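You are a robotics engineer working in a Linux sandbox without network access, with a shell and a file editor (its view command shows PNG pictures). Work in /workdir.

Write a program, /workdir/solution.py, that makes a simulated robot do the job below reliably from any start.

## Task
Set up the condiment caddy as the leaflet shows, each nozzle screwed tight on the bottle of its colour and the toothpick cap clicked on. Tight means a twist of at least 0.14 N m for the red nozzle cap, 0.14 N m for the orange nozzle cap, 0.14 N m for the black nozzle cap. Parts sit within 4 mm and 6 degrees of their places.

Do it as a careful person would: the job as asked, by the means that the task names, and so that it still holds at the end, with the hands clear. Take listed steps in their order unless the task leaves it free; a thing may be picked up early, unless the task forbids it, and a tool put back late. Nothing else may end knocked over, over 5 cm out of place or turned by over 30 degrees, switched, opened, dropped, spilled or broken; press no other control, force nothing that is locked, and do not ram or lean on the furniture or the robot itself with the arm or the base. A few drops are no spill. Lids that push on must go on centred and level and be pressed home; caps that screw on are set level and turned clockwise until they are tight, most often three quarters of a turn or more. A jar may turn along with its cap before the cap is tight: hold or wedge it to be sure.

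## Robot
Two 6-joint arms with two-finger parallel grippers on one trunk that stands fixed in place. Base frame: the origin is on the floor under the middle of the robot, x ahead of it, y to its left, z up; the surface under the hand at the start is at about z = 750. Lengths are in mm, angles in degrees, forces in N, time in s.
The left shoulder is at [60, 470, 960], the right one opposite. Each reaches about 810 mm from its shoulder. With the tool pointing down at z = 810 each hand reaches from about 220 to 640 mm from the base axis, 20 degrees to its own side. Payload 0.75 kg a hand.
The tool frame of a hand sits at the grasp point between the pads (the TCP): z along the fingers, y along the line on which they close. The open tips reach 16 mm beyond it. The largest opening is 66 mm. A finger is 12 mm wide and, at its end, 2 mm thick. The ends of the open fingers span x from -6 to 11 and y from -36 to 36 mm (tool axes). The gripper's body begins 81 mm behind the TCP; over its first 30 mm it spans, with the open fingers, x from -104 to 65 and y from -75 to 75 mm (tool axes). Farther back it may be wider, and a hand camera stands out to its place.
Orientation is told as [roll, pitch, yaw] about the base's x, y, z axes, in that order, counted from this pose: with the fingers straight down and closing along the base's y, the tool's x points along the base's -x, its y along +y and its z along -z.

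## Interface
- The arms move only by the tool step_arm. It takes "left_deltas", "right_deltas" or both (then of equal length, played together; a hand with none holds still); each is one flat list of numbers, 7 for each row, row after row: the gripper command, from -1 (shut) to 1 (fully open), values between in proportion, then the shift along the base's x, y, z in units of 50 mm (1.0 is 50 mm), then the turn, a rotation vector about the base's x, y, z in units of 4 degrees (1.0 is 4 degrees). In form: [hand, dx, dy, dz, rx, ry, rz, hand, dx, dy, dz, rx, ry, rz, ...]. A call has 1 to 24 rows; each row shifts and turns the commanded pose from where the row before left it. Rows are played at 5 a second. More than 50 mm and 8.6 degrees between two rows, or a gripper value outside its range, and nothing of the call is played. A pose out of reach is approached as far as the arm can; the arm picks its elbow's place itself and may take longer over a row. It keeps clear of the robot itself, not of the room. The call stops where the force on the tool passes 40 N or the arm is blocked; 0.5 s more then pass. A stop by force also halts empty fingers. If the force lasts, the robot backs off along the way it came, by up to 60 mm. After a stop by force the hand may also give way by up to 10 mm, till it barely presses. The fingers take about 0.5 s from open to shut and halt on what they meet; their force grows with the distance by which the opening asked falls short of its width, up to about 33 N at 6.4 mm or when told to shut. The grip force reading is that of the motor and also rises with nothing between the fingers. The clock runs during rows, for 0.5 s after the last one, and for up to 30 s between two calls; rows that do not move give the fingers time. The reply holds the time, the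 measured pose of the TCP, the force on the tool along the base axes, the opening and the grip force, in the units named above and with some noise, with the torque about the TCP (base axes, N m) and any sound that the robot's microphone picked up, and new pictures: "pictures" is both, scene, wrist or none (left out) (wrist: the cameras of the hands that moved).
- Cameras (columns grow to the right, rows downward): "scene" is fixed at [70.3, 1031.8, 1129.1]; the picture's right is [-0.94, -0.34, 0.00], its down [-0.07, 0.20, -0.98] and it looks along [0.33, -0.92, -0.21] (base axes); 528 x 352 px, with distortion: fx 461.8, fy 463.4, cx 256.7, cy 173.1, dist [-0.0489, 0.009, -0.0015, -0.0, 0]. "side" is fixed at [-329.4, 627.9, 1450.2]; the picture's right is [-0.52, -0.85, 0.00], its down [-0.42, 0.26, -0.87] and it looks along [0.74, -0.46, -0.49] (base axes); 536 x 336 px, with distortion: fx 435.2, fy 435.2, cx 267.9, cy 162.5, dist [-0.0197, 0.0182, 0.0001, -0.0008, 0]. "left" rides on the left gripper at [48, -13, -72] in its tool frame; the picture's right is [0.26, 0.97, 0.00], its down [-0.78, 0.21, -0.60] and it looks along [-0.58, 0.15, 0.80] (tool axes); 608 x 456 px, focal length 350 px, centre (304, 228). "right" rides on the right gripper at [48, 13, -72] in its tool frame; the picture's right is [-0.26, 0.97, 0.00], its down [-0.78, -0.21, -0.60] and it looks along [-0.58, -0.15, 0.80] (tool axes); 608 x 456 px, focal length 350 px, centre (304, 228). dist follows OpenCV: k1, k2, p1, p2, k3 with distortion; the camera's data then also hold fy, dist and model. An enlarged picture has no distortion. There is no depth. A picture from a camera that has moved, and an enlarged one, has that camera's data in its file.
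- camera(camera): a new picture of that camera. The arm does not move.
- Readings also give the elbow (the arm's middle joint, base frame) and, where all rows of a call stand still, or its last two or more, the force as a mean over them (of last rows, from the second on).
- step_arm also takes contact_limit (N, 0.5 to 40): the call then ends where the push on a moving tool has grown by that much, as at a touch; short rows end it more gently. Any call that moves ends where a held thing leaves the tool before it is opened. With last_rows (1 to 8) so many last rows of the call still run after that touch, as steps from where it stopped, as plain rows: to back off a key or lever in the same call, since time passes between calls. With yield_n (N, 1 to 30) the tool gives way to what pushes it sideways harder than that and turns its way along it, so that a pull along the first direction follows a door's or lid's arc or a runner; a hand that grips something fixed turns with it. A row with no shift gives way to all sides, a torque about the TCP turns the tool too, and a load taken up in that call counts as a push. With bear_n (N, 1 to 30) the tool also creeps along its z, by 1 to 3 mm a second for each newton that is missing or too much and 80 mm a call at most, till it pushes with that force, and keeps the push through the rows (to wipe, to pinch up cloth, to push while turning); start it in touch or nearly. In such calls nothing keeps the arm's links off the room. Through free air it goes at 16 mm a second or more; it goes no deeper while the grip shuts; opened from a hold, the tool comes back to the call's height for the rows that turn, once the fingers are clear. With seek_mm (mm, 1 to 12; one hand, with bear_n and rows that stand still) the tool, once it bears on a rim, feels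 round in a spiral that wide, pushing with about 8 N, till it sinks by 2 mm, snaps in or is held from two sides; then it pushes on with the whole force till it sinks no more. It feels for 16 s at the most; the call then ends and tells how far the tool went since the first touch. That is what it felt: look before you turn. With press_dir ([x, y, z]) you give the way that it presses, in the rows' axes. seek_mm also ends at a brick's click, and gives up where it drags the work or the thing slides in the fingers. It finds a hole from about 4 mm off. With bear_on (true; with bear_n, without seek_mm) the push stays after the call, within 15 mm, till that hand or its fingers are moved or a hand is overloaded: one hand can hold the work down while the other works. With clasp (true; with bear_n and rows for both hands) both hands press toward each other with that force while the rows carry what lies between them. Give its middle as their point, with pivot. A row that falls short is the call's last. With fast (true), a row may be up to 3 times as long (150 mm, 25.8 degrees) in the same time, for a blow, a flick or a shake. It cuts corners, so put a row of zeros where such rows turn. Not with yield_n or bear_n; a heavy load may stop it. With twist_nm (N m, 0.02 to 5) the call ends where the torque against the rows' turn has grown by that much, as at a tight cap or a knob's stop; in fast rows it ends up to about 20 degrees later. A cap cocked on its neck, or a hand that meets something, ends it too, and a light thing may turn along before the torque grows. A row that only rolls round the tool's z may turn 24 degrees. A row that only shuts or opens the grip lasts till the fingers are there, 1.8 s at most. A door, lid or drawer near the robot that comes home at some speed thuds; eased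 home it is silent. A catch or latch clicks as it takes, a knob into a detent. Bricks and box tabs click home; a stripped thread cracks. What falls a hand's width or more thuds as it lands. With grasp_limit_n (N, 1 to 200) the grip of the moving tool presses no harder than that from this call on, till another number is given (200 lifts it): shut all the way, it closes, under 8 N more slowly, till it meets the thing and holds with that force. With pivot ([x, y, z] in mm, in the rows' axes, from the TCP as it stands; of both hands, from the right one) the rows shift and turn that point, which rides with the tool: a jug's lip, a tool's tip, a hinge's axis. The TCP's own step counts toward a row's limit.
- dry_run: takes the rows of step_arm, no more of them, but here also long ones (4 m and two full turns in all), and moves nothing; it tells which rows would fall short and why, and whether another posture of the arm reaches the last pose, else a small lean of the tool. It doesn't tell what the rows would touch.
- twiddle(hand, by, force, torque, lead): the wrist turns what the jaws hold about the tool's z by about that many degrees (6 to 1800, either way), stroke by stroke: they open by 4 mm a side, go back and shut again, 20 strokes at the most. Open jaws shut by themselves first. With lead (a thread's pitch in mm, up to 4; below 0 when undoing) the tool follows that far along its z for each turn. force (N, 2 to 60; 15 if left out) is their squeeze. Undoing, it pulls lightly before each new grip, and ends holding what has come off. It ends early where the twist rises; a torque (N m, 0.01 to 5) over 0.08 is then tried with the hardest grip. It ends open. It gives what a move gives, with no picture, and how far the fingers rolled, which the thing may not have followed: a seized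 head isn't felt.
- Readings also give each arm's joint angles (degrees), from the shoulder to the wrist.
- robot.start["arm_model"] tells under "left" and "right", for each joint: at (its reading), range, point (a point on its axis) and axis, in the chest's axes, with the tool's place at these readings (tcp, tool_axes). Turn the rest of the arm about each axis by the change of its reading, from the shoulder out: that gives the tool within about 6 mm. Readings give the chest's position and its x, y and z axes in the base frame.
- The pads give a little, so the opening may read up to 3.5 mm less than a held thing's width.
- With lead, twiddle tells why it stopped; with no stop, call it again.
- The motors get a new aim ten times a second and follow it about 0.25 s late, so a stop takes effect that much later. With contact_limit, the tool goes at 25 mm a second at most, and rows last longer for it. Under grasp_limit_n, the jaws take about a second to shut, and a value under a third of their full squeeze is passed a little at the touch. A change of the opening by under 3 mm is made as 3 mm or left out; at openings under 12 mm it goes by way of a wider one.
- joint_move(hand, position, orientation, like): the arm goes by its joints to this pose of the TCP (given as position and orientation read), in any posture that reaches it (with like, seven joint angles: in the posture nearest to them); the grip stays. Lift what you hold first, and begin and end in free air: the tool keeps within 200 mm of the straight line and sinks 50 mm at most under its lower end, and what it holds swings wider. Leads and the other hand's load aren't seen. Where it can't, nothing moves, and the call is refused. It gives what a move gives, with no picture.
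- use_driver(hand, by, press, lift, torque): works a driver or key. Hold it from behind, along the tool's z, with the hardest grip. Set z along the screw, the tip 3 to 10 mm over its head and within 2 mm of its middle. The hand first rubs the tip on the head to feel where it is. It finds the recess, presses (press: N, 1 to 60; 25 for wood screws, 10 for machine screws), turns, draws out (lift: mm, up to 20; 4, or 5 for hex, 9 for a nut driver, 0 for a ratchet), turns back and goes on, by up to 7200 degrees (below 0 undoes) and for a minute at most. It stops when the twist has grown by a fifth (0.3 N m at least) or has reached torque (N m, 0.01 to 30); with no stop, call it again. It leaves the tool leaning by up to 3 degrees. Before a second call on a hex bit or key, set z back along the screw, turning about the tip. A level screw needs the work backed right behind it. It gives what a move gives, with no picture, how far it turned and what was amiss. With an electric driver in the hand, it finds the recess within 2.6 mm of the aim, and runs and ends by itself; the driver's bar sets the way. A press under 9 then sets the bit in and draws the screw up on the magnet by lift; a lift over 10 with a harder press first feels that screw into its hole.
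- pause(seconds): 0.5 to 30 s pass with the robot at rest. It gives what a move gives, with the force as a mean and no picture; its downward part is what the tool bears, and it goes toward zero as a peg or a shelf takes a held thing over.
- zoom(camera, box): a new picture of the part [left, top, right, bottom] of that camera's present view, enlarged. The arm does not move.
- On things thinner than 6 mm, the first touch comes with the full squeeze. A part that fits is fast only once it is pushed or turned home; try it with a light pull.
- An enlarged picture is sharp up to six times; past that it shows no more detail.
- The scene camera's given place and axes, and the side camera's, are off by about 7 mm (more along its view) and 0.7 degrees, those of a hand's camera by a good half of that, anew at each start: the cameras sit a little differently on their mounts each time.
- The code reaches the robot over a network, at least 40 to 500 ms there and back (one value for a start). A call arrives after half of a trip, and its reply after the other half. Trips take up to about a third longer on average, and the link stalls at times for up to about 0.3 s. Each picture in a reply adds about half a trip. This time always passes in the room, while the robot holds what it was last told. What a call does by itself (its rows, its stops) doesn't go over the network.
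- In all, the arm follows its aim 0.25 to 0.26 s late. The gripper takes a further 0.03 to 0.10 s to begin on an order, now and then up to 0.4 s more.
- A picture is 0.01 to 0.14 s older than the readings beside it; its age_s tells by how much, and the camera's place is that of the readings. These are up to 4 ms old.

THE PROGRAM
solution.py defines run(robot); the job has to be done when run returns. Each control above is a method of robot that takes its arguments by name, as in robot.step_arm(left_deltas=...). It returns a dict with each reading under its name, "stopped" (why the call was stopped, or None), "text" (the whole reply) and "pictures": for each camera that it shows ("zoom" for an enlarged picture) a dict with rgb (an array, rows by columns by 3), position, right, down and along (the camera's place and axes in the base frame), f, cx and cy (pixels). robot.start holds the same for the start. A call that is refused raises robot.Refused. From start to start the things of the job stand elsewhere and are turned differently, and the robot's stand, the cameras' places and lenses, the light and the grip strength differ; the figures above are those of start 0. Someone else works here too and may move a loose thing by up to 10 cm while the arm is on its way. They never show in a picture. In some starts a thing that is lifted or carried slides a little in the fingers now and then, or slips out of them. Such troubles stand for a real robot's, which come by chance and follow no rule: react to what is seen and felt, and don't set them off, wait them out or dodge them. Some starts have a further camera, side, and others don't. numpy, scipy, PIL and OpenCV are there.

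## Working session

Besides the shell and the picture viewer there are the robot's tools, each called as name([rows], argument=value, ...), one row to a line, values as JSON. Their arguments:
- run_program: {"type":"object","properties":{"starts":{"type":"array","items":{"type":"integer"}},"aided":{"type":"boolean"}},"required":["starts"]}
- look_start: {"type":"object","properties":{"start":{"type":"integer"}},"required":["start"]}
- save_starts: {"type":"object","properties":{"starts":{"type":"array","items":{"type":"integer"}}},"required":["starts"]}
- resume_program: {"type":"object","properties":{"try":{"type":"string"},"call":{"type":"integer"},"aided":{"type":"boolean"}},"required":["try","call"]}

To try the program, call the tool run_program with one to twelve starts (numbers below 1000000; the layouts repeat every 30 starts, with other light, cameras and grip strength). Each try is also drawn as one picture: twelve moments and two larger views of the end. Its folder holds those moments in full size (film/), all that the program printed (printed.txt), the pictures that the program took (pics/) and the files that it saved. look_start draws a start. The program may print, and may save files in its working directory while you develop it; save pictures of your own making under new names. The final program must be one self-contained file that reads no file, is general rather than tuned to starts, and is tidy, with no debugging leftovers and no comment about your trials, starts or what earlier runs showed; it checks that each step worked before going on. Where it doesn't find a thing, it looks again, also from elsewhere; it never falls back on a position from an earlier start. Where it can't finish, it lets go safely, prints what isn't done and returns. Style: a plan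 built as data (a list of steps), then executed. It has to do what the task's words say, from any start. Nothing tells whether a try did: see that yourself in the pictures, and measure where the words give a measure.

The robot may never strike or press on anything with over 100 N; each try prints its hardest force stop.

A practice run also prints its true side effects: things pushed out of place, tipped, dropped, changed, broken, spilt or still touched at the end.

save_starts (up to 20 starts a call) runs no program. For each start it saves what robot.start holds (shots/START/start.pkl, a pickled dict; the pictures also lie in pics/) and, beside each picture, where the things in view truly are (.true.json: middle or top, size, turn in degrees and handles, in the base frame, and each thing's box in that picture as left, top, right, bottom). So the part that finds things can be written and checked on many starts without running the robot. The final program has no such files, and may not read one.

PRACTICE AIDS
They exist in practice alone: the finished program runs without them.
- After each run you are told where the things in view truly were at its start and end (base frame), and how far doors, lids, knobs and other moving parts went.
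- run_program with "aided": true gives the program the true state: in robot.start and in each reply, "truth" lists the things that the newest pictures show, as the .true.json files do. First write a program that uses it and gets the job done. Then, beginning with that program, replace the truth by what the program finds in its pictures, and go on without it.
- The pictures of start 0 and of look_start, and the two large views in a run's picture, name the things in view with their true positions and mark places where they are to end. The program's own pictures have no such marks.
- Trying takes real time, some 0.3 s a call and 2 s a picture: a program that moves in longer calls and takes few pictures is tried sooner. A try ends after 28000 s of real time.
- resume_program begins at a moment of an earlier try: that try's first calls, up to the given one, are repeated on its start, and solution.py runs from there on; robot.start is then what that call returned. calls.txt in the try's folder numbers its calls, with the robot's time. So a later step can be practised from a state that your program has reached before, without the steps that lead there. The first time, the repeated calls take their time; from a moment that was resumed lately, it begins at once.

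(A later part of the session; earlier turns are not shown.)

```bash
cd /workdir; cat src/70_plan.py
```

```text
# ---------------------------------------------------------------- choosing grasps

STANDOFF = 50.0
TO_TAKE, TO_LEAVE = (20, 14, 9), (14, 9, 3)  # how much wider than a thing the fingers may open


@dataclass(eq=False)
class Grasp:
    """tool: the tool's pose in the thing's frame; point: where it holds the thing."""
    tool: np.ndarray
    point: np.ndarray
    width: float
    cost: float = 0.0

    @property
    def tilt(self):
        return angle(self.tool[:3, 2], -UP)


@dataclass
class Stance:
    """An arm with a grasp on a thing that is at a pose, its fingers opening so wide."""
    arm: Arm
    grasp: Grasp
    pose: np.ndarray
    opening: float
    cost: float

    @property
    def tool(self):
        return self.pose @ self.grasp.tool


def lying(thing):
    return thing.pose[2, 2] < 0.7


def grasps_of(rig, thing, fine):
    """Grasps that keep the hand clear of the thing itself and the fingertips above its foot."""
    itself = Obstacles([(part.shape, inverse(thing.pose) @ part.pose) for part in rig.riders(thing)])
    steepest, found = 170 if lying(thing) else 70, []
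    for grip, tilt in itertools.product(thing.grips, range(-steepest, steepest + 1, 5 if fine else 10)):
        point = np.array([grip.x, 0, grip.z])
        for bite in np.arange(grip.bite, 2.9, -0.5) if fine or grip.cost < 2 else ():
            T = pose(tool_axes(grip.spin, tilt * DEG), point) @ pose(p=(-PAD, 0, bite - TIP))
            centres, radii = hand_balls(T, grip.width + 10)
            gaps = itself.gaps(centres, radii, floor=False)
            if gaps[:FINGERS_END].min() > 2 and gaps[FINGERS_END:].min() > 3 and centres[:6, 2].min() > 2.5:
                found.append(Grasp(T, point, grip.width, grip.cost))
                break
    return found


def posture_cost(q):
    """Grows with a tilted tool, a stretched arm and joints near their ends."""
    _, wrist, T = chain(q)
    tilt = np.arccos(np.clip(-T[2, 2], -1, 1))
    room = np.minimum(q - JOINT_LOW, JOINT_HIGH - q)[3:] / DEG
    return (0.8 * (tilt / (50 * DEG)) ** 2 + max(0, norm(wrist) - LONGEST + 30) ** 2 / 900
            + (np.maximum(0, 1 - room / [50, 15, 35]) ** 2).sum() + 0.1 * abs(q[5]) + 0.1 * abs(q[3]))


def squeeze_cost(arm, q, opening, obstacles):
    """Grows as the hand comes near other things; infinite if it would touch them."""
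    centres, radii = arm.balls(q, opening)
    gaps = obstacles.gaps(centres, radii, floor=False)
    heights = centres[:, 2] - radii - TABLE + obstacles.leeway
    fingers, body = gaps[:FINGERS_END].min(), np.minimum(gaps, heights)[FINGERS_END:].min()
    if min(fingers, heights.min()) < 2 or body < 3:
        return np.inf
    return 2.5 * max(0, 1 - fingers / 9) ** 2 + 3 * max(0, 1 - body / 18) ** 2


def best_stance(arm, grasp, poses, obstacles, rise, spares):
    """The best of the poses for coming in with open fingers and for rising with the thing."""
    reachable, best = [], None
    for P in poses:
        T = P @ grasp.tool
        q = arm.joints(T) if T[2, 2] < 0.05 else None
        if q is not None:
            reachable.append((posture_cost(q) + grasp.cost, P, T, q))
    for cost, P, T, q in sorted(reachable, key=lambda item: item[0]):
        for spare, extra in zip(spares, (0, 0.3, 1)):
            if best is not None and cost + extra >= best.cost:
                break
            opening = min(WIDEST, grasp.width + spare)
            tight = squeeze_cost(arm, q, opening, obstacles)
            if tight == np.inf or (best is not None and cost + extra + tight >= best.cost):
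                continue
            ways = [(arm.joints(shifted(T, way * share)), width) for share in (0.3, 0.6, 1)
                    for way, width in ((-STANDOFF * T[:3, 2], opening), (rise * UP, grasp.width))]
            if any(way is None or abs(way - q).max() > 50 * DEG for way, _ in ways):
                break
            tight = max([tight] + [squeeze_cost(arm, way, width, obstacles) for way, width in ways])
            if tight < np.inf and (best is None or cost + extra + tight < best.cost):
                best = Stance(arm, grasp, P, opening, cost + extra + tight)
    return best


def stances(rig, thing, T, among, rise, spares=TO_TAKE, strain=0.0):
    """For each (arm, grasp) that can hold the thing at a pose, the best way to do so.

    With strain, the fingers meet the thing askew by that angle and turn it as they take it.
    """
    obstacles, variants, found = rig.obstacles(but=[thing]), thing.variants(T), {}
    for arm, grasp in among:
        poses = variants if not strain else [
            turned(P, rz(turn), apply(P, grasp.point)) for P in variants for turn in (strain, -strain)]
        stance = best_stance(arm, grasp, poses, obstacles, rise, spares)
        if stance:
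            found[arm, grasp] = stance
    return found


def seats(rig, thing, among):
    return stances(rig, thing, thing.goal, among, thing.depth + 25, TO_LEAVE)


def lift_of(thing):
    """How far a thing is raised straight up to be free of what it stands in."""
    if near_seat(thing, thing.pose, 15):
        return max(30, thing.goal[2, 3] + thing.depth + 15 - thing.pose[2, 3])
    return 30


def cheapest(found, count=2):
    """Only the few best stances of each arm at each tilt."""
    groups = {}
    for arm, grasp in sorted(found, key=lambda key: found[key].cost):
        groups.setdefault((arm, round(grasp.tilt / (14 * DEG))), []).append((arm, grasp))
    return [key for group in groups.values() for key in group[:count]]


def free_spots(rig, thing, arms, count):
    """Roomy places on the table within reach of these arms."""
    spots = table_grid(rig.table[0] + 40, rig.table[1] - 40)[::2, ::2].reshape(-1, 3)
    room = rig.obstacles(but=[thing]).gaps(spots + 12 * UP, floor=False) - norm(thing.shape.high[:2])
    far = np.max([norm((spots - arm.shoulder)[:, :2]) for arm in arms], axis=0)
    score = (np.minimum(room, 75) - 0.25 * np.maximum(far - 540, 0) - 0.4 * np.maximum(380 - far, 0)
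             - 0.02 * norm(spots - thing.middle) - 999 * (room < 9))
    chosen = []
    for k in np.argsort(-score)[:2000]:
        if len(chosen) < count and room[k] >= 9 and all(norm(spots[k] - old) > 45 for old in chosen):
            chosen.append(spots[k])
    return chosen


def on_table(thing, T):
    return shifted(T, (TABLE - apply(T, thing.shape.corners)[:, 2].min()) * UP)


def put_stance(rig, arm, thing, grasp, spot, rest, yaw=None):
    """How to set a thing down; one that rights itself may be let go while it still leans."""
    leans = [0.0]
    if rest[2, 2] > 0.9 and thing.topple and grasp.tilt > 45 * DEG:
        leans = thing.topple * np.array([0.3, 0.65, 1])
    hinge = unit(np.cross(grasp.tool[:3, 2], -UP))
    obstacles, best = rig.obstacles(but=[thing]), None
    for lean in leans:
        poses = [on_table(thing, P @ pose(rot(lean * hinge)))
                 for a in (np.arange(0, thing.period or 0.1, 15 * DEG) if yaw is None else [yaw])
                 for P in thing.variants(pose(rz(a), spot) @ rest)]
        stance = best_stance(arm, grasp, poses, obstacles, 25, TO_LEAVE)
        if stance:
            stance.cost += 2 * lean ** 2
            best = stance if best is None or stance.cost < best.cost else best
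    return best


def via_table(rig, thing, picks, places):
    """The best way to stand the thing on the table where the next transfer seats it."""
    best, takers = (np.inf, None), cheapest(places)
    givers = cheapest({key: picks[key] for key in picks if key[1].tilt <= 65 * DEG + thing.topple})
    for giver, taker in itertools.product(rig.arms, repeat=2):
        first, second = ([key for key in keys if key[0] is arm]
                         for keys, arm in ((givers, giver), (takers, taker)))
        for spot in free_spots(rig, thing, [giver, taker], 5) if first and second else ():
            for yaw in np.arange(0, thing.period or 0.1, 15 * DEG):
                onward = stances(rig, thing, pose(rz(yaw), spot), second, 30)
                rest = min([5.0 if lying(thing) else np.inf] + [
                    stance.cost + places[key].cost for key, stance in onward.items()])
                for key in first:
                    if picks[key].cost + rest < best[0]:
                        put = put_stance(rig, giver, thing, key[1], spot, np.eye(4), yaw)
                        if put and picks[key].cost + put.cost + rest < best[0]:
                            best = picks[key].cost + put.cost + rest, (picks[key], put)
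    return best


def turn_round(rig, thing, picks, grasps):
    """The best way to lay a lying thing down again so that it can be stood up."""
    best = (np.inf, None)
    rest = pose(ry(angle(thing.pose[:3, 2], UP)), (-thing.shape.middle[2] / 3, 0, 0))
    righting = [grasp for grasp in grasps if grasp.tilt <= 55 * DEG + thing.topple]
    for arm in dict.fromkeys(key[0] for key in picks):
        for spot, yaw in itertools.product(free_spots(rig, thing, [arm], 3), np.arange(12) * 30 * DEG):
            laid = on_table(thing, pose(rz(yaw), spot) @ rest)
            onward = stances(rig, thing, laid, [(arm, grasp) for grasp in righting[::2]], 30)
            for key in cheapest(picks, 1) if onward else ():
                cost = 8 + picks[key].cost + min(stance.cost for stance in onward.values())
                if key[0] is arm and cost < best[0]:
                    put = put_stance(rig, arm, thing, key[1], spot, rest, yaw)
                    if put and cost + put.cost < best[0]:
                        best = cost + put.cost, (picks[key], put)
    return best


def hands_apart(first, second):
    """The least space between two hands that are both on a thing."""
    (a, ra), (b, rb) = (hand_balls(grasp.tool, grasp.width + 16) for grasp in (first, second))
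    return (cdist(a, b) - ra[:, None] - rb).min()


def meeting(thing, giver, given, taker, taken, obstacles, nearest):
    """The best place in the air for two hands to hold a thing, pointing at each other."""
    across = given.tool[:3, 2] - taken.tool[:3, 2]
    down = given.tool[:3, 2] + taken.tool[:3, 2] - 0.2 * UP if thing.topple is None else -UP
    down = unit(down - across * (across @ down) / (across @ across) * (thing.topple is None))
    across = unit(across - down * (across @ down))
    inward = np.array([0, -giver.side, 0])
    square = (np.array([inward, -UP, np.cross(inward, -UP)]).T
              @ np.array([across, down, np.cross(across, down)]))
    best = None
    for x, z, roll in itertools.product((nearest, nearest + 70), (900, 960, 1030), (0, -25, -50)):
        R = ry(roll * DEG * (thing.topple is None)) @ square
        P, cost = pose(R, np.array([x, 0, z]) - R @ (given.point + taken.point) / 2), 0.0
        for arm, T in ((giver, P @ given.tool), (taker, P @ taken.tool)):
            q, away = arm.joints(T), arm.joints(shifted(T, -STANDOFF * T[:3, 2]))
            if q is None or away is None:
                break
            cost += 0.5 * posture_cost(q) + squeeze_cost(arm, q, WIDEST, obstacles)
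        else:
            if cost < (best.cost if best else np.inf):
                best = Stance(taker, taken, P, min(WIDEST, taken.width + 20), cost)
    return best


def via_hands(rig, thing, picks, places):
    """The best way to pass the thing to the other hand."""
    best, obstacles, tried = (np.inf, None), rig.obstacles(but=[thing]), 0
    nearest = max(330, rig.table[0][0] + 80)
    pairs = [(pick.cost + place.cost, pick, place) for pick in picks.values()
             for place in places.values() if pick.arm is not place.arm]
    for cost, pick, place in sorted(pairs, key=lambda pair: pair[0])[:2500]:
        if cost + 1 >= best[0] or tried > 60:
            break
        for variant in thing.variants(np.eye(4))[::1 if thing.period else 6]:
            grasp = place.grasp
            taken = Grasp(variant @ grasp.tool, apply(variant, grasp.point), grasp.width)
            apart = hands_apart(pick.grasp, taken)
            total = cost + 4 * max(0, 1 - apart / 25) ** 2
            if apart >= 9 and total + 1 < best[0]:
                tried += 1
                meet = meeting(thing, pick.arm, pick.grasp, place.arm, taken, obstacles, nearest)
                if meet and total + meet.cost < best[0] and obstacles.gaps(
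                        apply(meet.pose, thing.shape.skin)).min() > 25:
                    best = total + meet.cost, (pick, meet)
    return best


def ways_on(rig, thing, picks, places, grasps):
    """The ways to go on from these picks: (cost, "seat" | "table" | "hands", pick, where to)."""
    ways = [(picks[key].cost + places[key].cost, "seat", picks[key], places[key])
            for key in picks if key in places]
    detours = [("hands", via_hands, places)]
    if thing.topple is not None:
        detours = [("table", via_table, places),
                   ("table", turn_round, grasps) if lying(thing) else detours[0]]
    for rank, (kind, detour, onward) in enumerate(detours):
        if min([way[0] for way in ways], default=np.inf) > 5 + 7 * rank:
            cost, found = detour(rig, thing, picks, onward)
            if found:
                ways.append((cost + 2 + 2 * rank, kind, *found))
    return ways


def insist(plan, rig, subject):
    """Plans with the usual margins or, failing that, with smaller ones."""
    for leeway in (0, 1.5, 3):
        with rig.lenient(leeway) if leeway else contextlib.nullcontext():
            found = plan(rig, subject)
        if found:
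            return found
    return None


def racked(rig):
    """The things that stand in the rack."""
    rack = rig.things["rack"]
    return [thing for thing in (rig.things["handle"], rig.things["card"])
            if thing.pose is not None and rack.pose is not None and not rig.holder(thing)
            and not lying(thing) and norm(thing.pose[:3, 3] - rack.middle) < 45]


def handy(rig, thing):
    """Whether a hand can take a thing squarely and with ease."""
    among = itertools.product(rig.arms, grasps_of(rig, thing, False))
    return any(stance.cost < 3 for stance in stances(rig, thing, thing.pose, among, 30).values())


def shift_rack(rig, T):
    """Notes a new pose of the rack, and so of what stands in it."""
    rack = rig.things["rack"]
    for thing in racked(rig):
        thing.pose = T @ inverse(rack.pose) @ thing.pose
    rack.pose = T


def plan_slide(rig, goal):
    """How to hold the rack by an end and slide it to a pose; None if there is no clear way."""
    rack, best = rig.things["rack"], (np.inf, None)
    parts = [rack, *racked(rig)]
    obstacles = rig.obstacles(but=parts)
    skin = np.vstack([apply(inverse(rack.pose) @ part.pose, part.shape.skin) for part in parts])
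    ends = [Grasp(pose(tool_axes(0, tilt * DEG), point) @ pose(p=(-PAD, 0, -TIP)), point, 40)
            for tilt in range(-60, 61, 5) for x in (-64, 21)
            for point in [np.array([x, 0, 3.5 + 6 * abs(np.sin(tilt * DEG))])]]
    for stance in stances(rig, rack, rack.pose, itertools.product(rig.arms, ends), 0).values():
        arm, T = stance.arm, goal @ stance.grasp.tool
        path = straight(arm, stance.tool, T, 20)
        if path and straight(arm, T, shifted(T, -STANDOFF * T[:3, 2])):
            cost = stance.cost + max(posture_cost(q) + squeeze_cost(arm, q, WIDEST, obstacles) for q in path)
            swept = np.vstack([apply(arm.tool(q) @ inverse(stance.grasp.tool), skin) for q in path])
            if cost < best[0] and obstacles.gaps(swept, floor=False).min() > 8:
                best = cost, stance
    return best[1]


def nearer_rack(rig):
    """The least shift and turn of the rack that makes its things handy; None if there is none."""
    rack = rig.things["rack"]
    start, middle = rack.pose, rack.middle
    inward = min(((arm.shoulder - middle) * (1 - UP) for arm in rig.arms), key=norm)
    for shift, turn in sorted(itertools.product(range(20, 200, 20), (0, -20, 20, -40, 40)),
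                              key=lambda move: move[0] + 1.6 * abs(move[1])):
        goal = shifted(turned(start, rz(turn * DEG), middle), shift * unit(inward))
        shift_rack(rig, shifted(goal, -10 * unit(inward)))
        good = all(handy(rig, thing) for thing in racked(rig))
        shift_rack(rig, start)
        if good and plan_slide(rig, goal):
            return goal
    return None


def plan_transfer(rig, thing):
    """The best next move for a thing; awkward grasps are tried only if plain ones fail."""
    ways, strains = [], () if thing in racked(rig) else (8, 15, 22, 30, 40, 50, 62)
    for level, strain in enumerate((0, 0, *strains)):
        if level < 2:
            grasps = grasps_of(rig, thing, level > 0)
            everyone = list(itertools.product(rig.arms, grasps))
            places = seats(rig, thing, everyone)
        picks = stances(rig, thing, thing.pose, everyone, lift_of(thing), TO_TAKE, strain * DEG)
        ways += [(cost + strain / 3, *way) for cost, *way in ways_on(rig, thing, picks, places, grasps)]
        if ways and min(way[0] for way in ways) < 9 + 2.5 * level:
            break
    return min(ways, key=lambda way: way[0], default=None)


def plan_onward(rig, arm):
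    """The best next move for a thing as it really sits in a hand."""
    thing, key = arm.load, (arm, Grasp(inverse(arm.hold), arm.grasp.point, arm.grasp.width))
    picks = {key: Stance(*key, thing.pose, arm.opening, 0.0)}
    with rig.lenient(1.5):
        ways = [(place.cost, "seat", place) for place in seats(rig, thing, [key]).values()]
    for fine in (False, True):
        if min([way[0] for way in ways], default=np.inf) > 6 + 5 * fine:
            grasps = grasps_of(rig, thing, fine)
            places = seats(rig, thing, itertools.product(rig.arms, grasps))
            ways += [(cost + 2, kind, to) for cost, kind, _, to in ways_on(rig, thing, picks, places, grasps)]
    return min(ways, key=lambda way: way[0], default=None)


def plan_leaving(rig, arm):
    """Some way to leave what a hand holds on the table, standing or lying."""
    thing, grasp = arm.load, Grasp(inverse(arm.hold), arm.grasp.point, arm.grasp.width)
    rests = [np.eye(4), *(rest for rest in (*thing.rests, *thing.falls) if rest[2, 2] < 0.7),
             pose(thing.pose[:3, :3], -thing.pose[:3, :3] @ thing.shape.middle)]
    ways = itertools.product(rests, free_spots(rig, thing, [arm], 6), np.arange(12) * 30 * DEG)
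    return next(filter(None, (put_stance(rig, arm, thing, grasp, spot, rest, yaw)
                              for rest, spot, yaw in ways)), None)


def best_order(rig, things):
    """The order in which the things, once seated, are least in the way of those that follow."""
    kept = {thing: thing.pose for thing in things}

    @functools.cache
    def cost(thing, before):
        for other in things:
            other.pose = other.goal if other in before else kept[other]
        if thing.shape is NOZZLE:
            return plan_strokes(rig, thing)[0]
        near = min(rig.arms, key=lambda arm: norm(arm.shoulder - thing.middle))
        grasps = [grasp for grasp in grasps_of(rig, thing, False) if grasp.tool[0, 2] >= 0]
        places = seats(rig, thing, itertools.product(rig.arms, grasps))
        return min([30] + [place.cost + 4 * (place.arm is not near) for place in places.values()])

    order = min(itertools.permutations(things), key=lambda order: sum(
        cost(thing, frozenset(order[:k])) for k, thing in enumerate(order)))
    for thing in things:
        thing.pose = kept[thing]
    return order


def plan_strokes(rig, nozzle):
    """The arm and the arc of tool poses with which a nozzle is best turned clockwise."""
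    best, obstacles, grip = (99.0, None, None), rig.obstacles(but=[nozzle]), nozzle.grips[0]
    point = nozzle.goal[:3, 3] + (grip.z - 3) * UP
    for arm, tilt in itertools.product(rig.arms, range(-40, 66, 5)):
        tools = [pose(tool_axes(a * DEG, tilt * DEG), point) @ pose(p=(-PAD, 0, grip.bite - TIP))
                 for a in heading(point - arm.shoulder) / DEG + 180 * (tilt < 0) + np.arange(90, -91, -10)]
        joints = [arm.joints(T) for T in tools]
        costs = [np.inf if q is None else posture_cost(q)
                 + squeeze_cost(arm, q, grip.width + 12, obstacles) for q in joints]
        for first, last in itertools.combinations(range(len(tools)), 2):
            if not 3 <= last - first <= 12 or max(costs[first:last + 1]) == np.inf:
                continue
            if abs(np.diff(joints[first:last + 1], axis=0)).max() > 25 * DEG:
                continue
            cost = max(costs[first:last + 1]) + 14 / (last - first)
            if cost < best[0] and all(arm.joints(shifted(T, -STANDOFF * T[:3, 2])) is not None
                                      for T in (tools[first], tools[last])):
                best = cost, arm, tools[first:last + 1]
    return best
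```

```bash
cd /workdir; cat src/80_skills.py src/85_fasten.py
```

```text
# ---------------------------------------------------------------- close looks

def least_support(thing):
    """The share of a thing's lines that a close view must show; on some things they are faint."""
    return {BUNDLE: 0.17, RACK: 0.2}.get(thing.shape, 0.27)


def sight(rig, views, thing, spread):
    """A thing's pose as close views show it; None if too little of it is in view."""
    others, held = rig.placed([thing]), rig.holder(thing)
    slides = (0, -14, 14) if thing.shape is HANDLE and not (held or thing.seated) else (0,)
    for widening in (1, 3):
        found = max((fit(views, thing.shape, thing.pose @ pose(p=(x, 0, 0)), spread * widening, others,
                         worth=14) for x in slides), key=lambda found: found.support)
        if found.amount < 20 and widening == 1:
            return None
        share, count = painted(views, thing, found.pose, others)
        coloured = held or share > 0.1 or count < 0.5
        if found.support > (least_support(thing) if coloured else 0.4) + 0.03 * widening:
            return found.pose
    if not thing.confirmed:
        raise Lost(thing)
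    return None


def sight_standing(rig, views, thing):
    """Looks at a thing that stands or lies; returns its pose as these views show it."""
    lean = (1.2 if thing.topple is None and not (thing.seated or lying(thing)) else 0.25) * DEG
    size = thing.shape.radius if lying(thing) else norm(thing.shape.high[:2])
    yaw = np.clip(2.5 / size, 1 * DEG, 5 * DEG) * bool(thing.period or lying(thing))
    doubt = 0.5 if thing.seated else 1
    T = sight(rig, views, thing, freedom(3 * doubt, 1.2 * doubt, lean, yaw * doubt))
    if T is None:
        return thing.pose
    turn = rotvec(T[:3, :3] @ thing.pose[:3, :3].T)[2]
    shift = (apply(T, thing.shape.middle) - thing.middle) * (1 - UP)
    rig.move(thing, shifted(turned(thing.pose, rz(turn), thing.middle), shift))
    return T


def sight_load(rig, views, arm):
    """Measures how a thing sits in the fingers, in which it may have slid; tells whether it is seen."""
    thing, T, point = arm.load, arm.tool(), apply(arm.hold, arm.grasp.point)
    square = turned(arm.hold, swing(arm.hold[:3, :3] @ arm.grasp.tool[:3, 1], np.eye(3)[1]), point)
    rig.move(thing, T @ shifted(square, -point * [0, 1, 0]))
    turns = T[:3, :3] * np.array([1, 3.5, 1]) * DEG
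    swings = np.cross(turns.T, thing.middle - apply(thing.pose, arm.grasp.point)).T
    spread = np.block([[T[:3, :3] * [2, 0.7, 2], swings], [np.zeros((3, 3)), turns]])
    others, down = rig.placed([thing]), unit(np.cross(T[:3, 1], np.cross(T[:3, 1], UP)) + T[:3, 2] / 5)
    found = fit(views, thing.shape, thing.pose, spread, others, worth=14)
    edge_on = thing.shape in (HANDLE, CARD) and len(views) == 1
    if found.support < 0.55 and not edge_on:
        slips = [shifted(turned(thing.pose, rot(T[:3, 1] * turn * DEG), T[:3, 3]), drop * down)
                 for turn in (0, -18, 18, -36, 36) for drop in (0, -5, 12, 24)]
        tries = [fit(views, thing.shape, P, 2.2 * spread, others, worth=14) for P in slips]
        best = max(tries, key=lambda tried: tried.support * min(tried.amount, 20 + found.amount / 3))
        found = best if best.support > max(found.support + 0.15, 0.36) else found
    seen = found.support > least_support(thing) and found.amount > 20
    rig.move(thing, found.pose if seen else thing.pose)
    arm.hold = inverse(T) @ thing.pose
    return seen


def distance(thing, A, B):
    """How far any part of a thing is from one pose to another."""
    return norm(apply(A, thing.shape.corners) - apply(thing.nearest(B, A), thing.shape.corners)).max()


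def watch(rig, worker):
    """Posts the other hand where it sees a hand's load from the side; returns it, or None."""
    arm, thing = rig.other(worker), worker.load
    points = np.vstack([thing.mouth, thing.dots()])
    blinds = Obstacles([*rig.room.items(), *rig.placed([thing])], worker.balls(worker.q, worker.opening))
    own = unit((worker.tool() @ worker.mount)[:3, 3] - thing.middle)

    def merit(q):
        eye = (arm.tool(q) @ arm.mount)[:3, 3]
        way = unit(eye - thing.middle)
        rays = points + np.linspace(0.04, 0.9, 16)[:, None, None] * (eye - points)
        seen = (blinds.gaps(rays.reshape(-1, 3)).reshape(16, -1) > 0).all(axis=0)
        broadside = abs(way @ thing.pose[:3, 1]) if thing.period == np.pi else norm(way[:2])
        return ((0.3 + seen[:4].mean()) * (0.1 + seen[4:].mean()) * (0.2 + broadside)
                * (0.2 + norm(np.cross(way, own))))

    choices = viewpoints(rig, arm, thing.middle, (270, 400), 50, 1.25, 55) if arm.load is None else []
    for q in sorted(choices, key=merit)[:-4:-1]:
        if rig.route(arm, q):
            rig.travel(arm, q, 6)
            return arm
    return None


def look_on(rig, arm, watcher, points):
    """The view of a hand at work, and its watcher's view of some points if it has one."""
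    return [rig.snap(arm)] + ([rig.snap(watcher, points)] if watcher else [])


# ---------------------------------------------------------------- taking and leaving

def stand_off(rig, arm, T, distances=(90, 70, STANDOFF, 35, 20)):
    """The farthest clear pose straight behind a tool pose."""
    obstacles = rig.obstacles()
    for length in distances:
        back = shifted(T, -length * T[:3, 2])
        path = straight(arm, T, back, 20)
        if path and min(rig.gap(arm, q, obstacles, arm.grip) for q in path[len(path) // 2:]) > (
                8 if length > STANDOFF else -5):
            return back
    raise Trouble(f"the {arm.name} hand has no room")


def close_in(rig, arm, thing, P, tool, sighting):
    """Brings open fingers onto a thing, looking at it on the way; None if it has moved.

    P is the thing's pose, in the one of its like turns to which the tool's pose refers.
    """
    expected = thing.pose
    relative = inverse(expected) @ P @ tool
    rig.travel(arm, arm.joints(stand_off(rig, arm, P @ tool), True))
    for length in (22, 0):
        rig.learn(arm)
        T = sighting(rig, [rig.snap(arm)], thing) @ relative
        if distance(thing, thing.pose, expected) > 9:
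            return None
        if length and rig.glide(arm, shifted(T, -length * T[:3, 2]), 70, 3):
            raise Trouble(f"the {arm.name} hand met something near the {thing.name}")
    rig.settle(arm, T, -10 * T[:3, 2], 1.8)
    return T


def shut_on(rig, arm, thing, grasp, T):
    """Grips a thing with the tool near T, and notes how it sits in the fingers."""
    miss = apply(inverse(T), arm.tool()[:3, 3])
    rig.open(arm, 0, grasp_limit_n=200)
    if not arm.holds(grasp.width):
        raise Lost(thing)
    if not rig.holder(thing):
        thing.taken_from = thing.pose
    arm.load, arm.grasp, arm.hold = thing, grasp, shifted(inverse(grasp.tool), -miss * [1, 0, 1])
    thing.seated, thing.confirmed, thing.fastened, thing.turned = False, False, False, 0
    rig.move(thing, arm.tool() @ arm.hold)


def take(rig, thing, stance):
    """Picks a thing up."""
    arm, rise = stance.arm, lift_of(thing)
    park(rig, rig.other(arm))
    arm.grip = stance.opening
    T = close_in(rig, arm, thing, stance.pose, stance.grasp.tool, sight_standing)
    if T is not None:
        shut_on(rig, arm, thing, stance.grasp, T)
        rig.glide(arm, shifted(T, rise * UP), 60, 2)
        rig.learn(arm, 0.7)
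        sight_load(rig, [rig.snap(arm)], arm)


def let_go(rig, arm, opening, pressing=True):
    """Opens the fingers without a jolt and draws them back."""
    arm.aim = arm.q if pressing else arm.aim
    arm.sense, arm.push = np.zeros(6), np.zeros(6)
    rig.play(arm, [arm.aim], 60)
    arm.load = None
    rig.open(arm, max(opening, arm.opening + 6))
    rig.glide(arm, stand_off(rig, arm, arm.tool(arm.aim), (STANDOFF, 35, 20, 10)), 60, 1)


def hover(rig, arm, T, rise):
    """Carries the load to above a tool pose."""
    park(rig, rig.other(arm))
    for height in (rise + 25, rise):
        q = arm.joints(shifted(T, height * UP), True)
        if q is not None:
            rig.travel(arm, q)
            rig.learn(arm)
            return
    raise Trouble(f"the {arm.name} arm cannot reach")


def put(rig, thing, stance):
    """Sets a thing down on the table."""
    arm = stance.arm
    hover(rig, arm, stance.tool, 25)
    rig.glide(arm, shifted(stance.tool, 14 * UP), 60, 2)
    rig.learn(arm)
    sight_load(rig, [rig.snap(arm)], arm)
    P = stance.tool @ arm.hold
    if stance.pose[2, 2] > 0.999:
        P = turned(P, swing(P[:3, 2], UP), P[:3, 3])
    rig.glide(arm, shifted(on_table(thing, P), -3.5 * UP) @ inverse(arm.hold), 25, 2)
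    P = thing.pose
    if not lying(thing):
        P = turned(P, swing(P[:3, 2], UP), min(apply(P, thing.shape.corners), key=lambda point: point[2]))
    let_go(rig, arm, stance.opening)
    rig.move(thing, on_table(thing, P))
    sight_standing(rig, [rig.snap(arm)], thing)


def slide_rack(rig, goal):
    """Slides the rack over the table, with what stands in it."""
    rack, stance = rig.things["rack"], insist(plan_slide, rig, goal)
    if stance is None:
        raise Trouble("no way is found to slide the rack")
    arm = stance.arm
    park(rig, rig.other(arm))
    arm.grip = stance.opening
    T = close_in(rig, arm, rack, stance.pose, stance.grasp.tool, sight_standing)
    if T is None:
        return
    rig.open(arm, 0, grasp_limit_n=200)
    if arm.opening < 24:
        raise Lost(rack)
    if rack.taken_from is None:
        rack.taken_from = rack.pose
    hold = inverse(arm.tool()) @ rack.pose
    rig.glide(arm, shifted(goal @ inverse(rack.pose) @ T, 2 * UP), 40, 2)
    P = arm.tool() @ hold
    shift_rack(rig, pose(rz(heading(P[:3, 0])), [*P[:2, 3], TABLE]))
    let_go(rig, arm, WIDEST)
    sight_standing(rig, [rig.snap(arm)], rack)


def fetch(rig, thing):
    """Picks a thing up, or first draws the rack in which it stands within easy reach."""
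    goal = nearer_rack(rig) if thing in racked(rig) and not handy(rig, thing) else None
    if goal is not None:
        return slide_rack(rig, goal)
    way = insist(plan_transfer, rig, thing)
    if way is None:
        raise Trouble(f"no way is found to carry the {thing.name}")
    take(rig, thing, way[2])


def hand_over(rig, thing, stance):
    """Passes a thing to the other hand."""
    taker, giver = stance.arm, rig.other(stance.arm)
    park(rig, taker)
    q = giver.joints(stance.pose @ inverse(giver.hold), True)
    rig.travel(giver, q, 6)
    sight_load(rig, look_on(rig, giver, watch(rig, giver), thing.dots()), giver)

    def sighting(rig, views, thing):
        seen = None
        with contextlib.suppress(Lost):
            seen = sight(rig, views, thing, freedom(2.5, 2.5, 1.2 * DEG, 1.2 * DEG))
        return thing.pose if seen is None else seen

    taker.grip = stance.opening
    T = close_in(rig, taker, thing, thing.pose, stance.grasp.tool, sighting)
    shut_on(rig, taker, thing, stance.grasp, T)
    let_go(rig, giver, giver.grasp.width + 22)
    park(rig, giver)
    sight_load(rig, [rig.snap(taker)], taker)


# ---------------------------------------------------------------- seating

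def misfit(thing, base, T):
    """How far a pose is from the seat: sideways, upward, and as an angle."""
    local = inverse(base @ thing.seat) @ T
    return (norm(apply(local, thing.shape.middle)[:2]), local[2, 3],
            norm(rotvec(thing.nearest(local, np.eye(4))[:3, :3])))


def line_up(rig, arm, watcher, like):
    """Looks at the load and at its base; returns the tool pose that seats it, or None."""
    thing = arm.load
    views = look_on(rig, arm, watcher, thing.way_in)
    if not sight_load(rig, views, arm):
        return None
    seat = sight_standing(rig, views, thing.base) @ thing.seat
    return thing.nearest(seat, like) @ inverse(arm.hold)


def height_over(arm, T):
    """How far the load is above where it would be with the tool at T."""
    return (arm.tool() @ arm.hold - T @ arm.hold)[2, 3]


def wiggle(rig, arm, T, reach, newtons=6):
    """Rubs the load round on what it rests on, over its seat, while pressing it down."""
    T = shifted(T, height_over(arm, T) * UP)
    point, twist = (T @ arm.hold)[:3, 3], reach / 200 * bool(arm.load.period)
    path = []
    for k, a in enumerate(np.arange(1, 17) * np.pi / 4):
        radius = reach * np.sin(np.pi * (k + 1) / 16) ** 0.5
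        ripple = turned(T, rz(twist * np.sin(1.5 * a)), point)
        path += [arm.joints(shifted(ripple, [radius * np.cos(a), radius * np.sin(a), 0]), True)]
    if all(q is not None for q in path):
        arm.bear(arm.hold[:3, 3], newtons)
        rig.send(arm, [arm.command_for(q) for q in path])
        arm.push = np.zeros(6)


def lower(rig, arm, T, height, reaches):
    """Lowers the load toward a height over its seat; tells whether it got near that."""
    rig.glide(arm, shifted(T, height * UP), 35, 1)
    for reach in (*reaches, None):
        if height_over(arm, T) < max(height + 4, 2):
            return True
        if reach:
            wiggle(rig, arm, T, reach)
    return False


def insert(rig, arm, watcher, T, like, allowance):
    """One try at lowering the load into its seat; returns the tool pose there if it got in."""
    thing, depth, snaps = arm.load, arm.load.depth, rig.snaps
    threaded, loosely = thing.shape is NOZZLE, thing.shape is BUNDLE
    room = 8 if threaded else 6
    rig.settle(arm, shifted(T, (depth + room) * UP), 10 * UP, thing.slack, arm.hold[:3, 3], room=room - 2)
    if lower(rig, arm, T, max(depth - 8, -2), (1.5, 2.5, 3.5)) and depth > 8:
        lower(rig, arm, T, 2 if loosely else -2, (1.0, 2.0))
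    thing.fastened = thing.shape is JAR_CAP and rig.snaps > snaps
    if thing.fastened or (threaded and height_over(arm, T) < 3):
        return T
    T = line_up(rig, arm, watcher, like)
    if T is not None:
        aside, above, turn = misfit(thing, T @ arm.hold @ inverse(thing.seat), thing.pose)
        if (above < max(2.5, depth / 2 - 3) and aside < 3 + allowance + 4 * loosely
                and turn < (4 + allowance) * DEG):
            return T
    return None


def seat(rig, thing, stance):
    """Lowers a thing into its seat and leaves it there."""
    arm, watcher, T, loosely = stance.arm, None, None, thing.shape is BUNDLE
    hover(rig, arm, stance.tool, thing.depth + 25)
    for attempt in range(7):
        over = thing.nearest(thing.goal, stance.pose) @ inverse(arm.hold)
        rig.glide(arm, shifted(over, (thing.depth + 18) * UP), 60, 2)
        rig.learn(arm)
        if attempt == 6:
            raise Trouble(f"the {thing.name} does not go in")
        if watcher is None and (attempt or thing.topple is None):
            watcher = watch(rig, arm)
        T = line_up(rig, arm, watcher, stance.pose)
        if T is not None and norm(T[:3, 3] - stance.tool[:3, 3]) > 20:
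            raise Trouble(f"the {thing.name} or its seat has shifted")
        if T is not None:
            T = insert(rig, arm, watcher, T, stance.pose, attempt / 2)
        if T is not None:
            break
    if thing.shape is JAR_CAP and not thing.fastened:
        thing.fastened = press_home(rig, arm, arm.hold[:3, 3], (8, 12, 15, 18, 21))
    if loosely:
        rig.settle(arm, shifted(T, UP), 6 * UP, 1.2, arm.hold[:3, 3])
    let_go(rig, arm, stance.opening, not loosely)
    rig.move(thing, shifted(thing.nearest(thing.goal, thing.pose), -thing.sink * thing.fastened * UP))
    confirm(rig, [] if loosely else look_on(rig, arm, watcher, thing.way_in), thing)


def check_seat(rig, views, thing):
    """Notes whether views show a thing in its seat."""
    base = sight_standing(rig, views, thing.base)
    T = sight(rig, views, thing, freedom(1.5, 2, 2 * DEG, 2 * DEG * bool(thing.period)))
    if T is None:
        T = base @ inverse(thing.base.pose) @ thing.pose
    aside, above, turn = misfit(thing, base, T)
    down = above < 3 and turn < (7.5 if thing.period else 5.5) * DEG
    thing.seated = down and aside < (3 if thing.shape is BUNDLE else 3.3)
    T = thing.base.pose @ inverse(base) @ T
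    if down:
        T = turned(T, swing(T[:3, 2], UP), apply(T, thing.shape.middle))
        T[2, 3] = np.clip(T[2, 3], thing.goal[2, 3] - thing.sink, thing.goal[2, 3])
    rig.move(thing, T)


def confirm(rig, views, thing):
    """Checks that a thing is in its seat; in doubt, with a second look from all round."""
    with contextlib.suppress(Lost):
        if views:
            check_seat(rig, views, thing)
            if thing.seated:
                return
    check_seat(rig, views_around(rig, np.vstack([thing.mouth] * 4 + [thing.dots()]), 2), thing)


# ---------------------------------------------------------------- pressing home and screwing tight

PITCH, THREAD = 4.0, 540  # mm for each turn, and degrees until a nozzle is down
SQUEEZE = 19  # N: fingers that grip no harder slip on a tight nozzle before its thread suffers
TIGHT = 0.18  # N m
PLAY = 4.5 * DEG  # how far a bottle can turn in its pocket


def press_home(rig, arm, point, forces):
    """Presses straight down, harder and harder, with a point on the tool; tells whether it clicked."""
    arm.aim, snaps = arm.q, rig.snaps
    for newtons in forces:
        arm.bear(point, newtons)
        if rig.play(arm, [arm.aim], 25, 2) or rig.snaps > snaps:
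            break
    return rig.snaps > snaps


def sight_cap(rig, views, cap):
    """Looks at a cap on its neck; returns its pose as these views show it."""
    base = sight_standing(rig, views, cap.base)
    T = sight(rig, views, cap, freedom(0.8, 1.5, 1.2 * DEG))
    if T is None:
        return cap.pose
    rig.move(cap, cap.base.pose @ inverse(base) @ T)
    return T


def click(rig, cap):
    """Presses a cap that lies on its jar home with the fingertips."""
    top = cap.shape.high * UP
    pokes = [Grasp(pose(tool_axes(0, tilt * DEG), top) @ pose(p=(-PAD, 0, -TIP)), top, 0)
             for tilt in range(-60, 61, 10)]
    found = stances(rig, cap, cap.pose, itertools.product(rig.arms, pokes), 10, (0,))
    if not found:
        raise Trouble(f"no way is found to press the {cap.name}")
    stance = min(found.values(), key=lambda stance: stance.cost)
    park(rig, rig.other(stance.arm))
    stance.arm.grip = 0
    if close_in(rig, stance.arm, cap, stance.pose, stance.grasp.tool, sight_cap) is not None:
        clicked = press_home(rig, stance.arm, (PAD, 0, TIP), (10, 16, 22, 27, 32))
        let_go(rig, stance.arm, 20)
        confirm(rig, [rig.snap(stance.arm)], cap)
        cap.fastened = cap.seated and (clicked or misfit(cap, cap.base.pose, cap.pose)[1] < -cap.sink / 2)


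def askew(bottle):
    return wrap(heading(bottle.pose[:3, 0]) - heading(bottle.goal[:3, 0]), bottle.period)


def square_up(rig, arm, bottle):
    """Turns a bottle that has followed its nozzle back to stand square in its pocket."""
    rig.move(bottle, bottle.pose @ pose(rz(-PLAY - askew(bottle))))
    for _ in range(3):
        sight_standing(rig, [rig.snap(arm)], bottle)
        if abs(askew(bottle)) < 2.5 * DEG:
            return
        back = rz(np.clip(-0.75 * askew(bottle), -PLAY, PLAY))
        rig.glide(arm, turned(arm.tool(arm.aim), back, bottle.middle), 35, 1)
        rig.move(bottle, bottle.pose @ pose(back))


def screw(rig, nozzle):
    """Turns a nozzle clockwise, stroke by stroke, until it is down and resists."""
    _, arm, tools = plan_strokes(rig, nozzle)
    if arm is None:
        raise Trouble(f"no way is found to turn the {nozzle.name}")
    planned, opening = nozzle.goal[:3, 3] - 3 * UP, nozzle.grips[0].width + 13

    def arc(T, steps, lead=0.0):
        path = [arm.joints(shifted(tool, T[:3, 3] - planned - k * lead * UP), True)
                for k, tool in enumerate(tools[:steps + 1])]
        if any(q is None for q in path):
            raise Trouble(f"the {arm.name} arm cannot reach")
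        return path

    park(rig, rig.other(arm))
    arm.grip, most = opening, len(tools) - 1
    T = close_in(rig, arm, nozzle, np.eye(4), shifted(tools[-1], nozzle.pose[:3, 3] - planned), sight_cap)
    if T is None:
        return
    rig.learn(arm, 0.6)
    T, steps, firm = nozzle.pose, most, 0
    for _ in range(THREAD // (10 * most) + 7):
        if rig.play(arm, arc(T, steps)[::-1], 100, 2):
            raise Trouble(f"the {arm.name} hand was stopped at the {nozzle.name}")
        rig.learn(arm, 0.8)
        T = sight_cap(rig, [rig.snap(arm)], nozzle)
        rig.settle(arm, arm.tool(arc(T, 0)[0]), -8 * tools[0][:3, 2], 1.6, tries=2)
        rig.open(arm, 0, grasp_limit_n=SQUEEZE)
        if not arm.holds(nozzle.grips[0].width):
            raise Lost(nozzle)
        left, before = THREAD - nozzle.turned, arm.tool()
        steps = int(np.clip(round(left / 10 + 2.5), 3, most))
        lead = PITCH / 360 * np.clip(left / steps, 0, 10)
        arm.bear((PAD, 0, 0), 2.5)
        resisted = rig.play(arm, arc(T, steps, lead)[1:], 100, 2, twist_nm=TIGHT)
        turn = -rotvec(arm.tool()[:3, :3] @ before[:3, :3].T)[2] / DEG
        nozzle.turned, steps = nozzle.turned + turn, int(np.clip(round(turn / 10), 0, most))
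        twisted(rig, arm, nozzle, resisted)
        arm.push = np.zeros(6)
        T = shifted(T, -lead * steps * UP)
        rig.move(nozzle, shifted(nozzle.pose, -lead * steps * UP))
        firm += nozzle.turned > THREAD + (-15 if resisted else 10)
        if (firm > 1 and resisted) or firm > 2:
            square_up(rig, arm, nozzle.base)
            break
        rig.open(arm, opening)
    let_go(rig, arm, opening)
    sight_cap(rig, [rig.snap(arm)], nozzle)
    down = -misfit(nozzle, nozzle.base.pose, nozzle.pose)[1] / nozzle.sink
    if down < 0.6:
        nozzle.turned = THREAD * max(0, down)
        raise Trouble(f"the {nozzle.name} has not gone down")
    nozzle.fastened = abs(askew(nozzle.base)) < PLAY


def twisted(*a):
    pass
```

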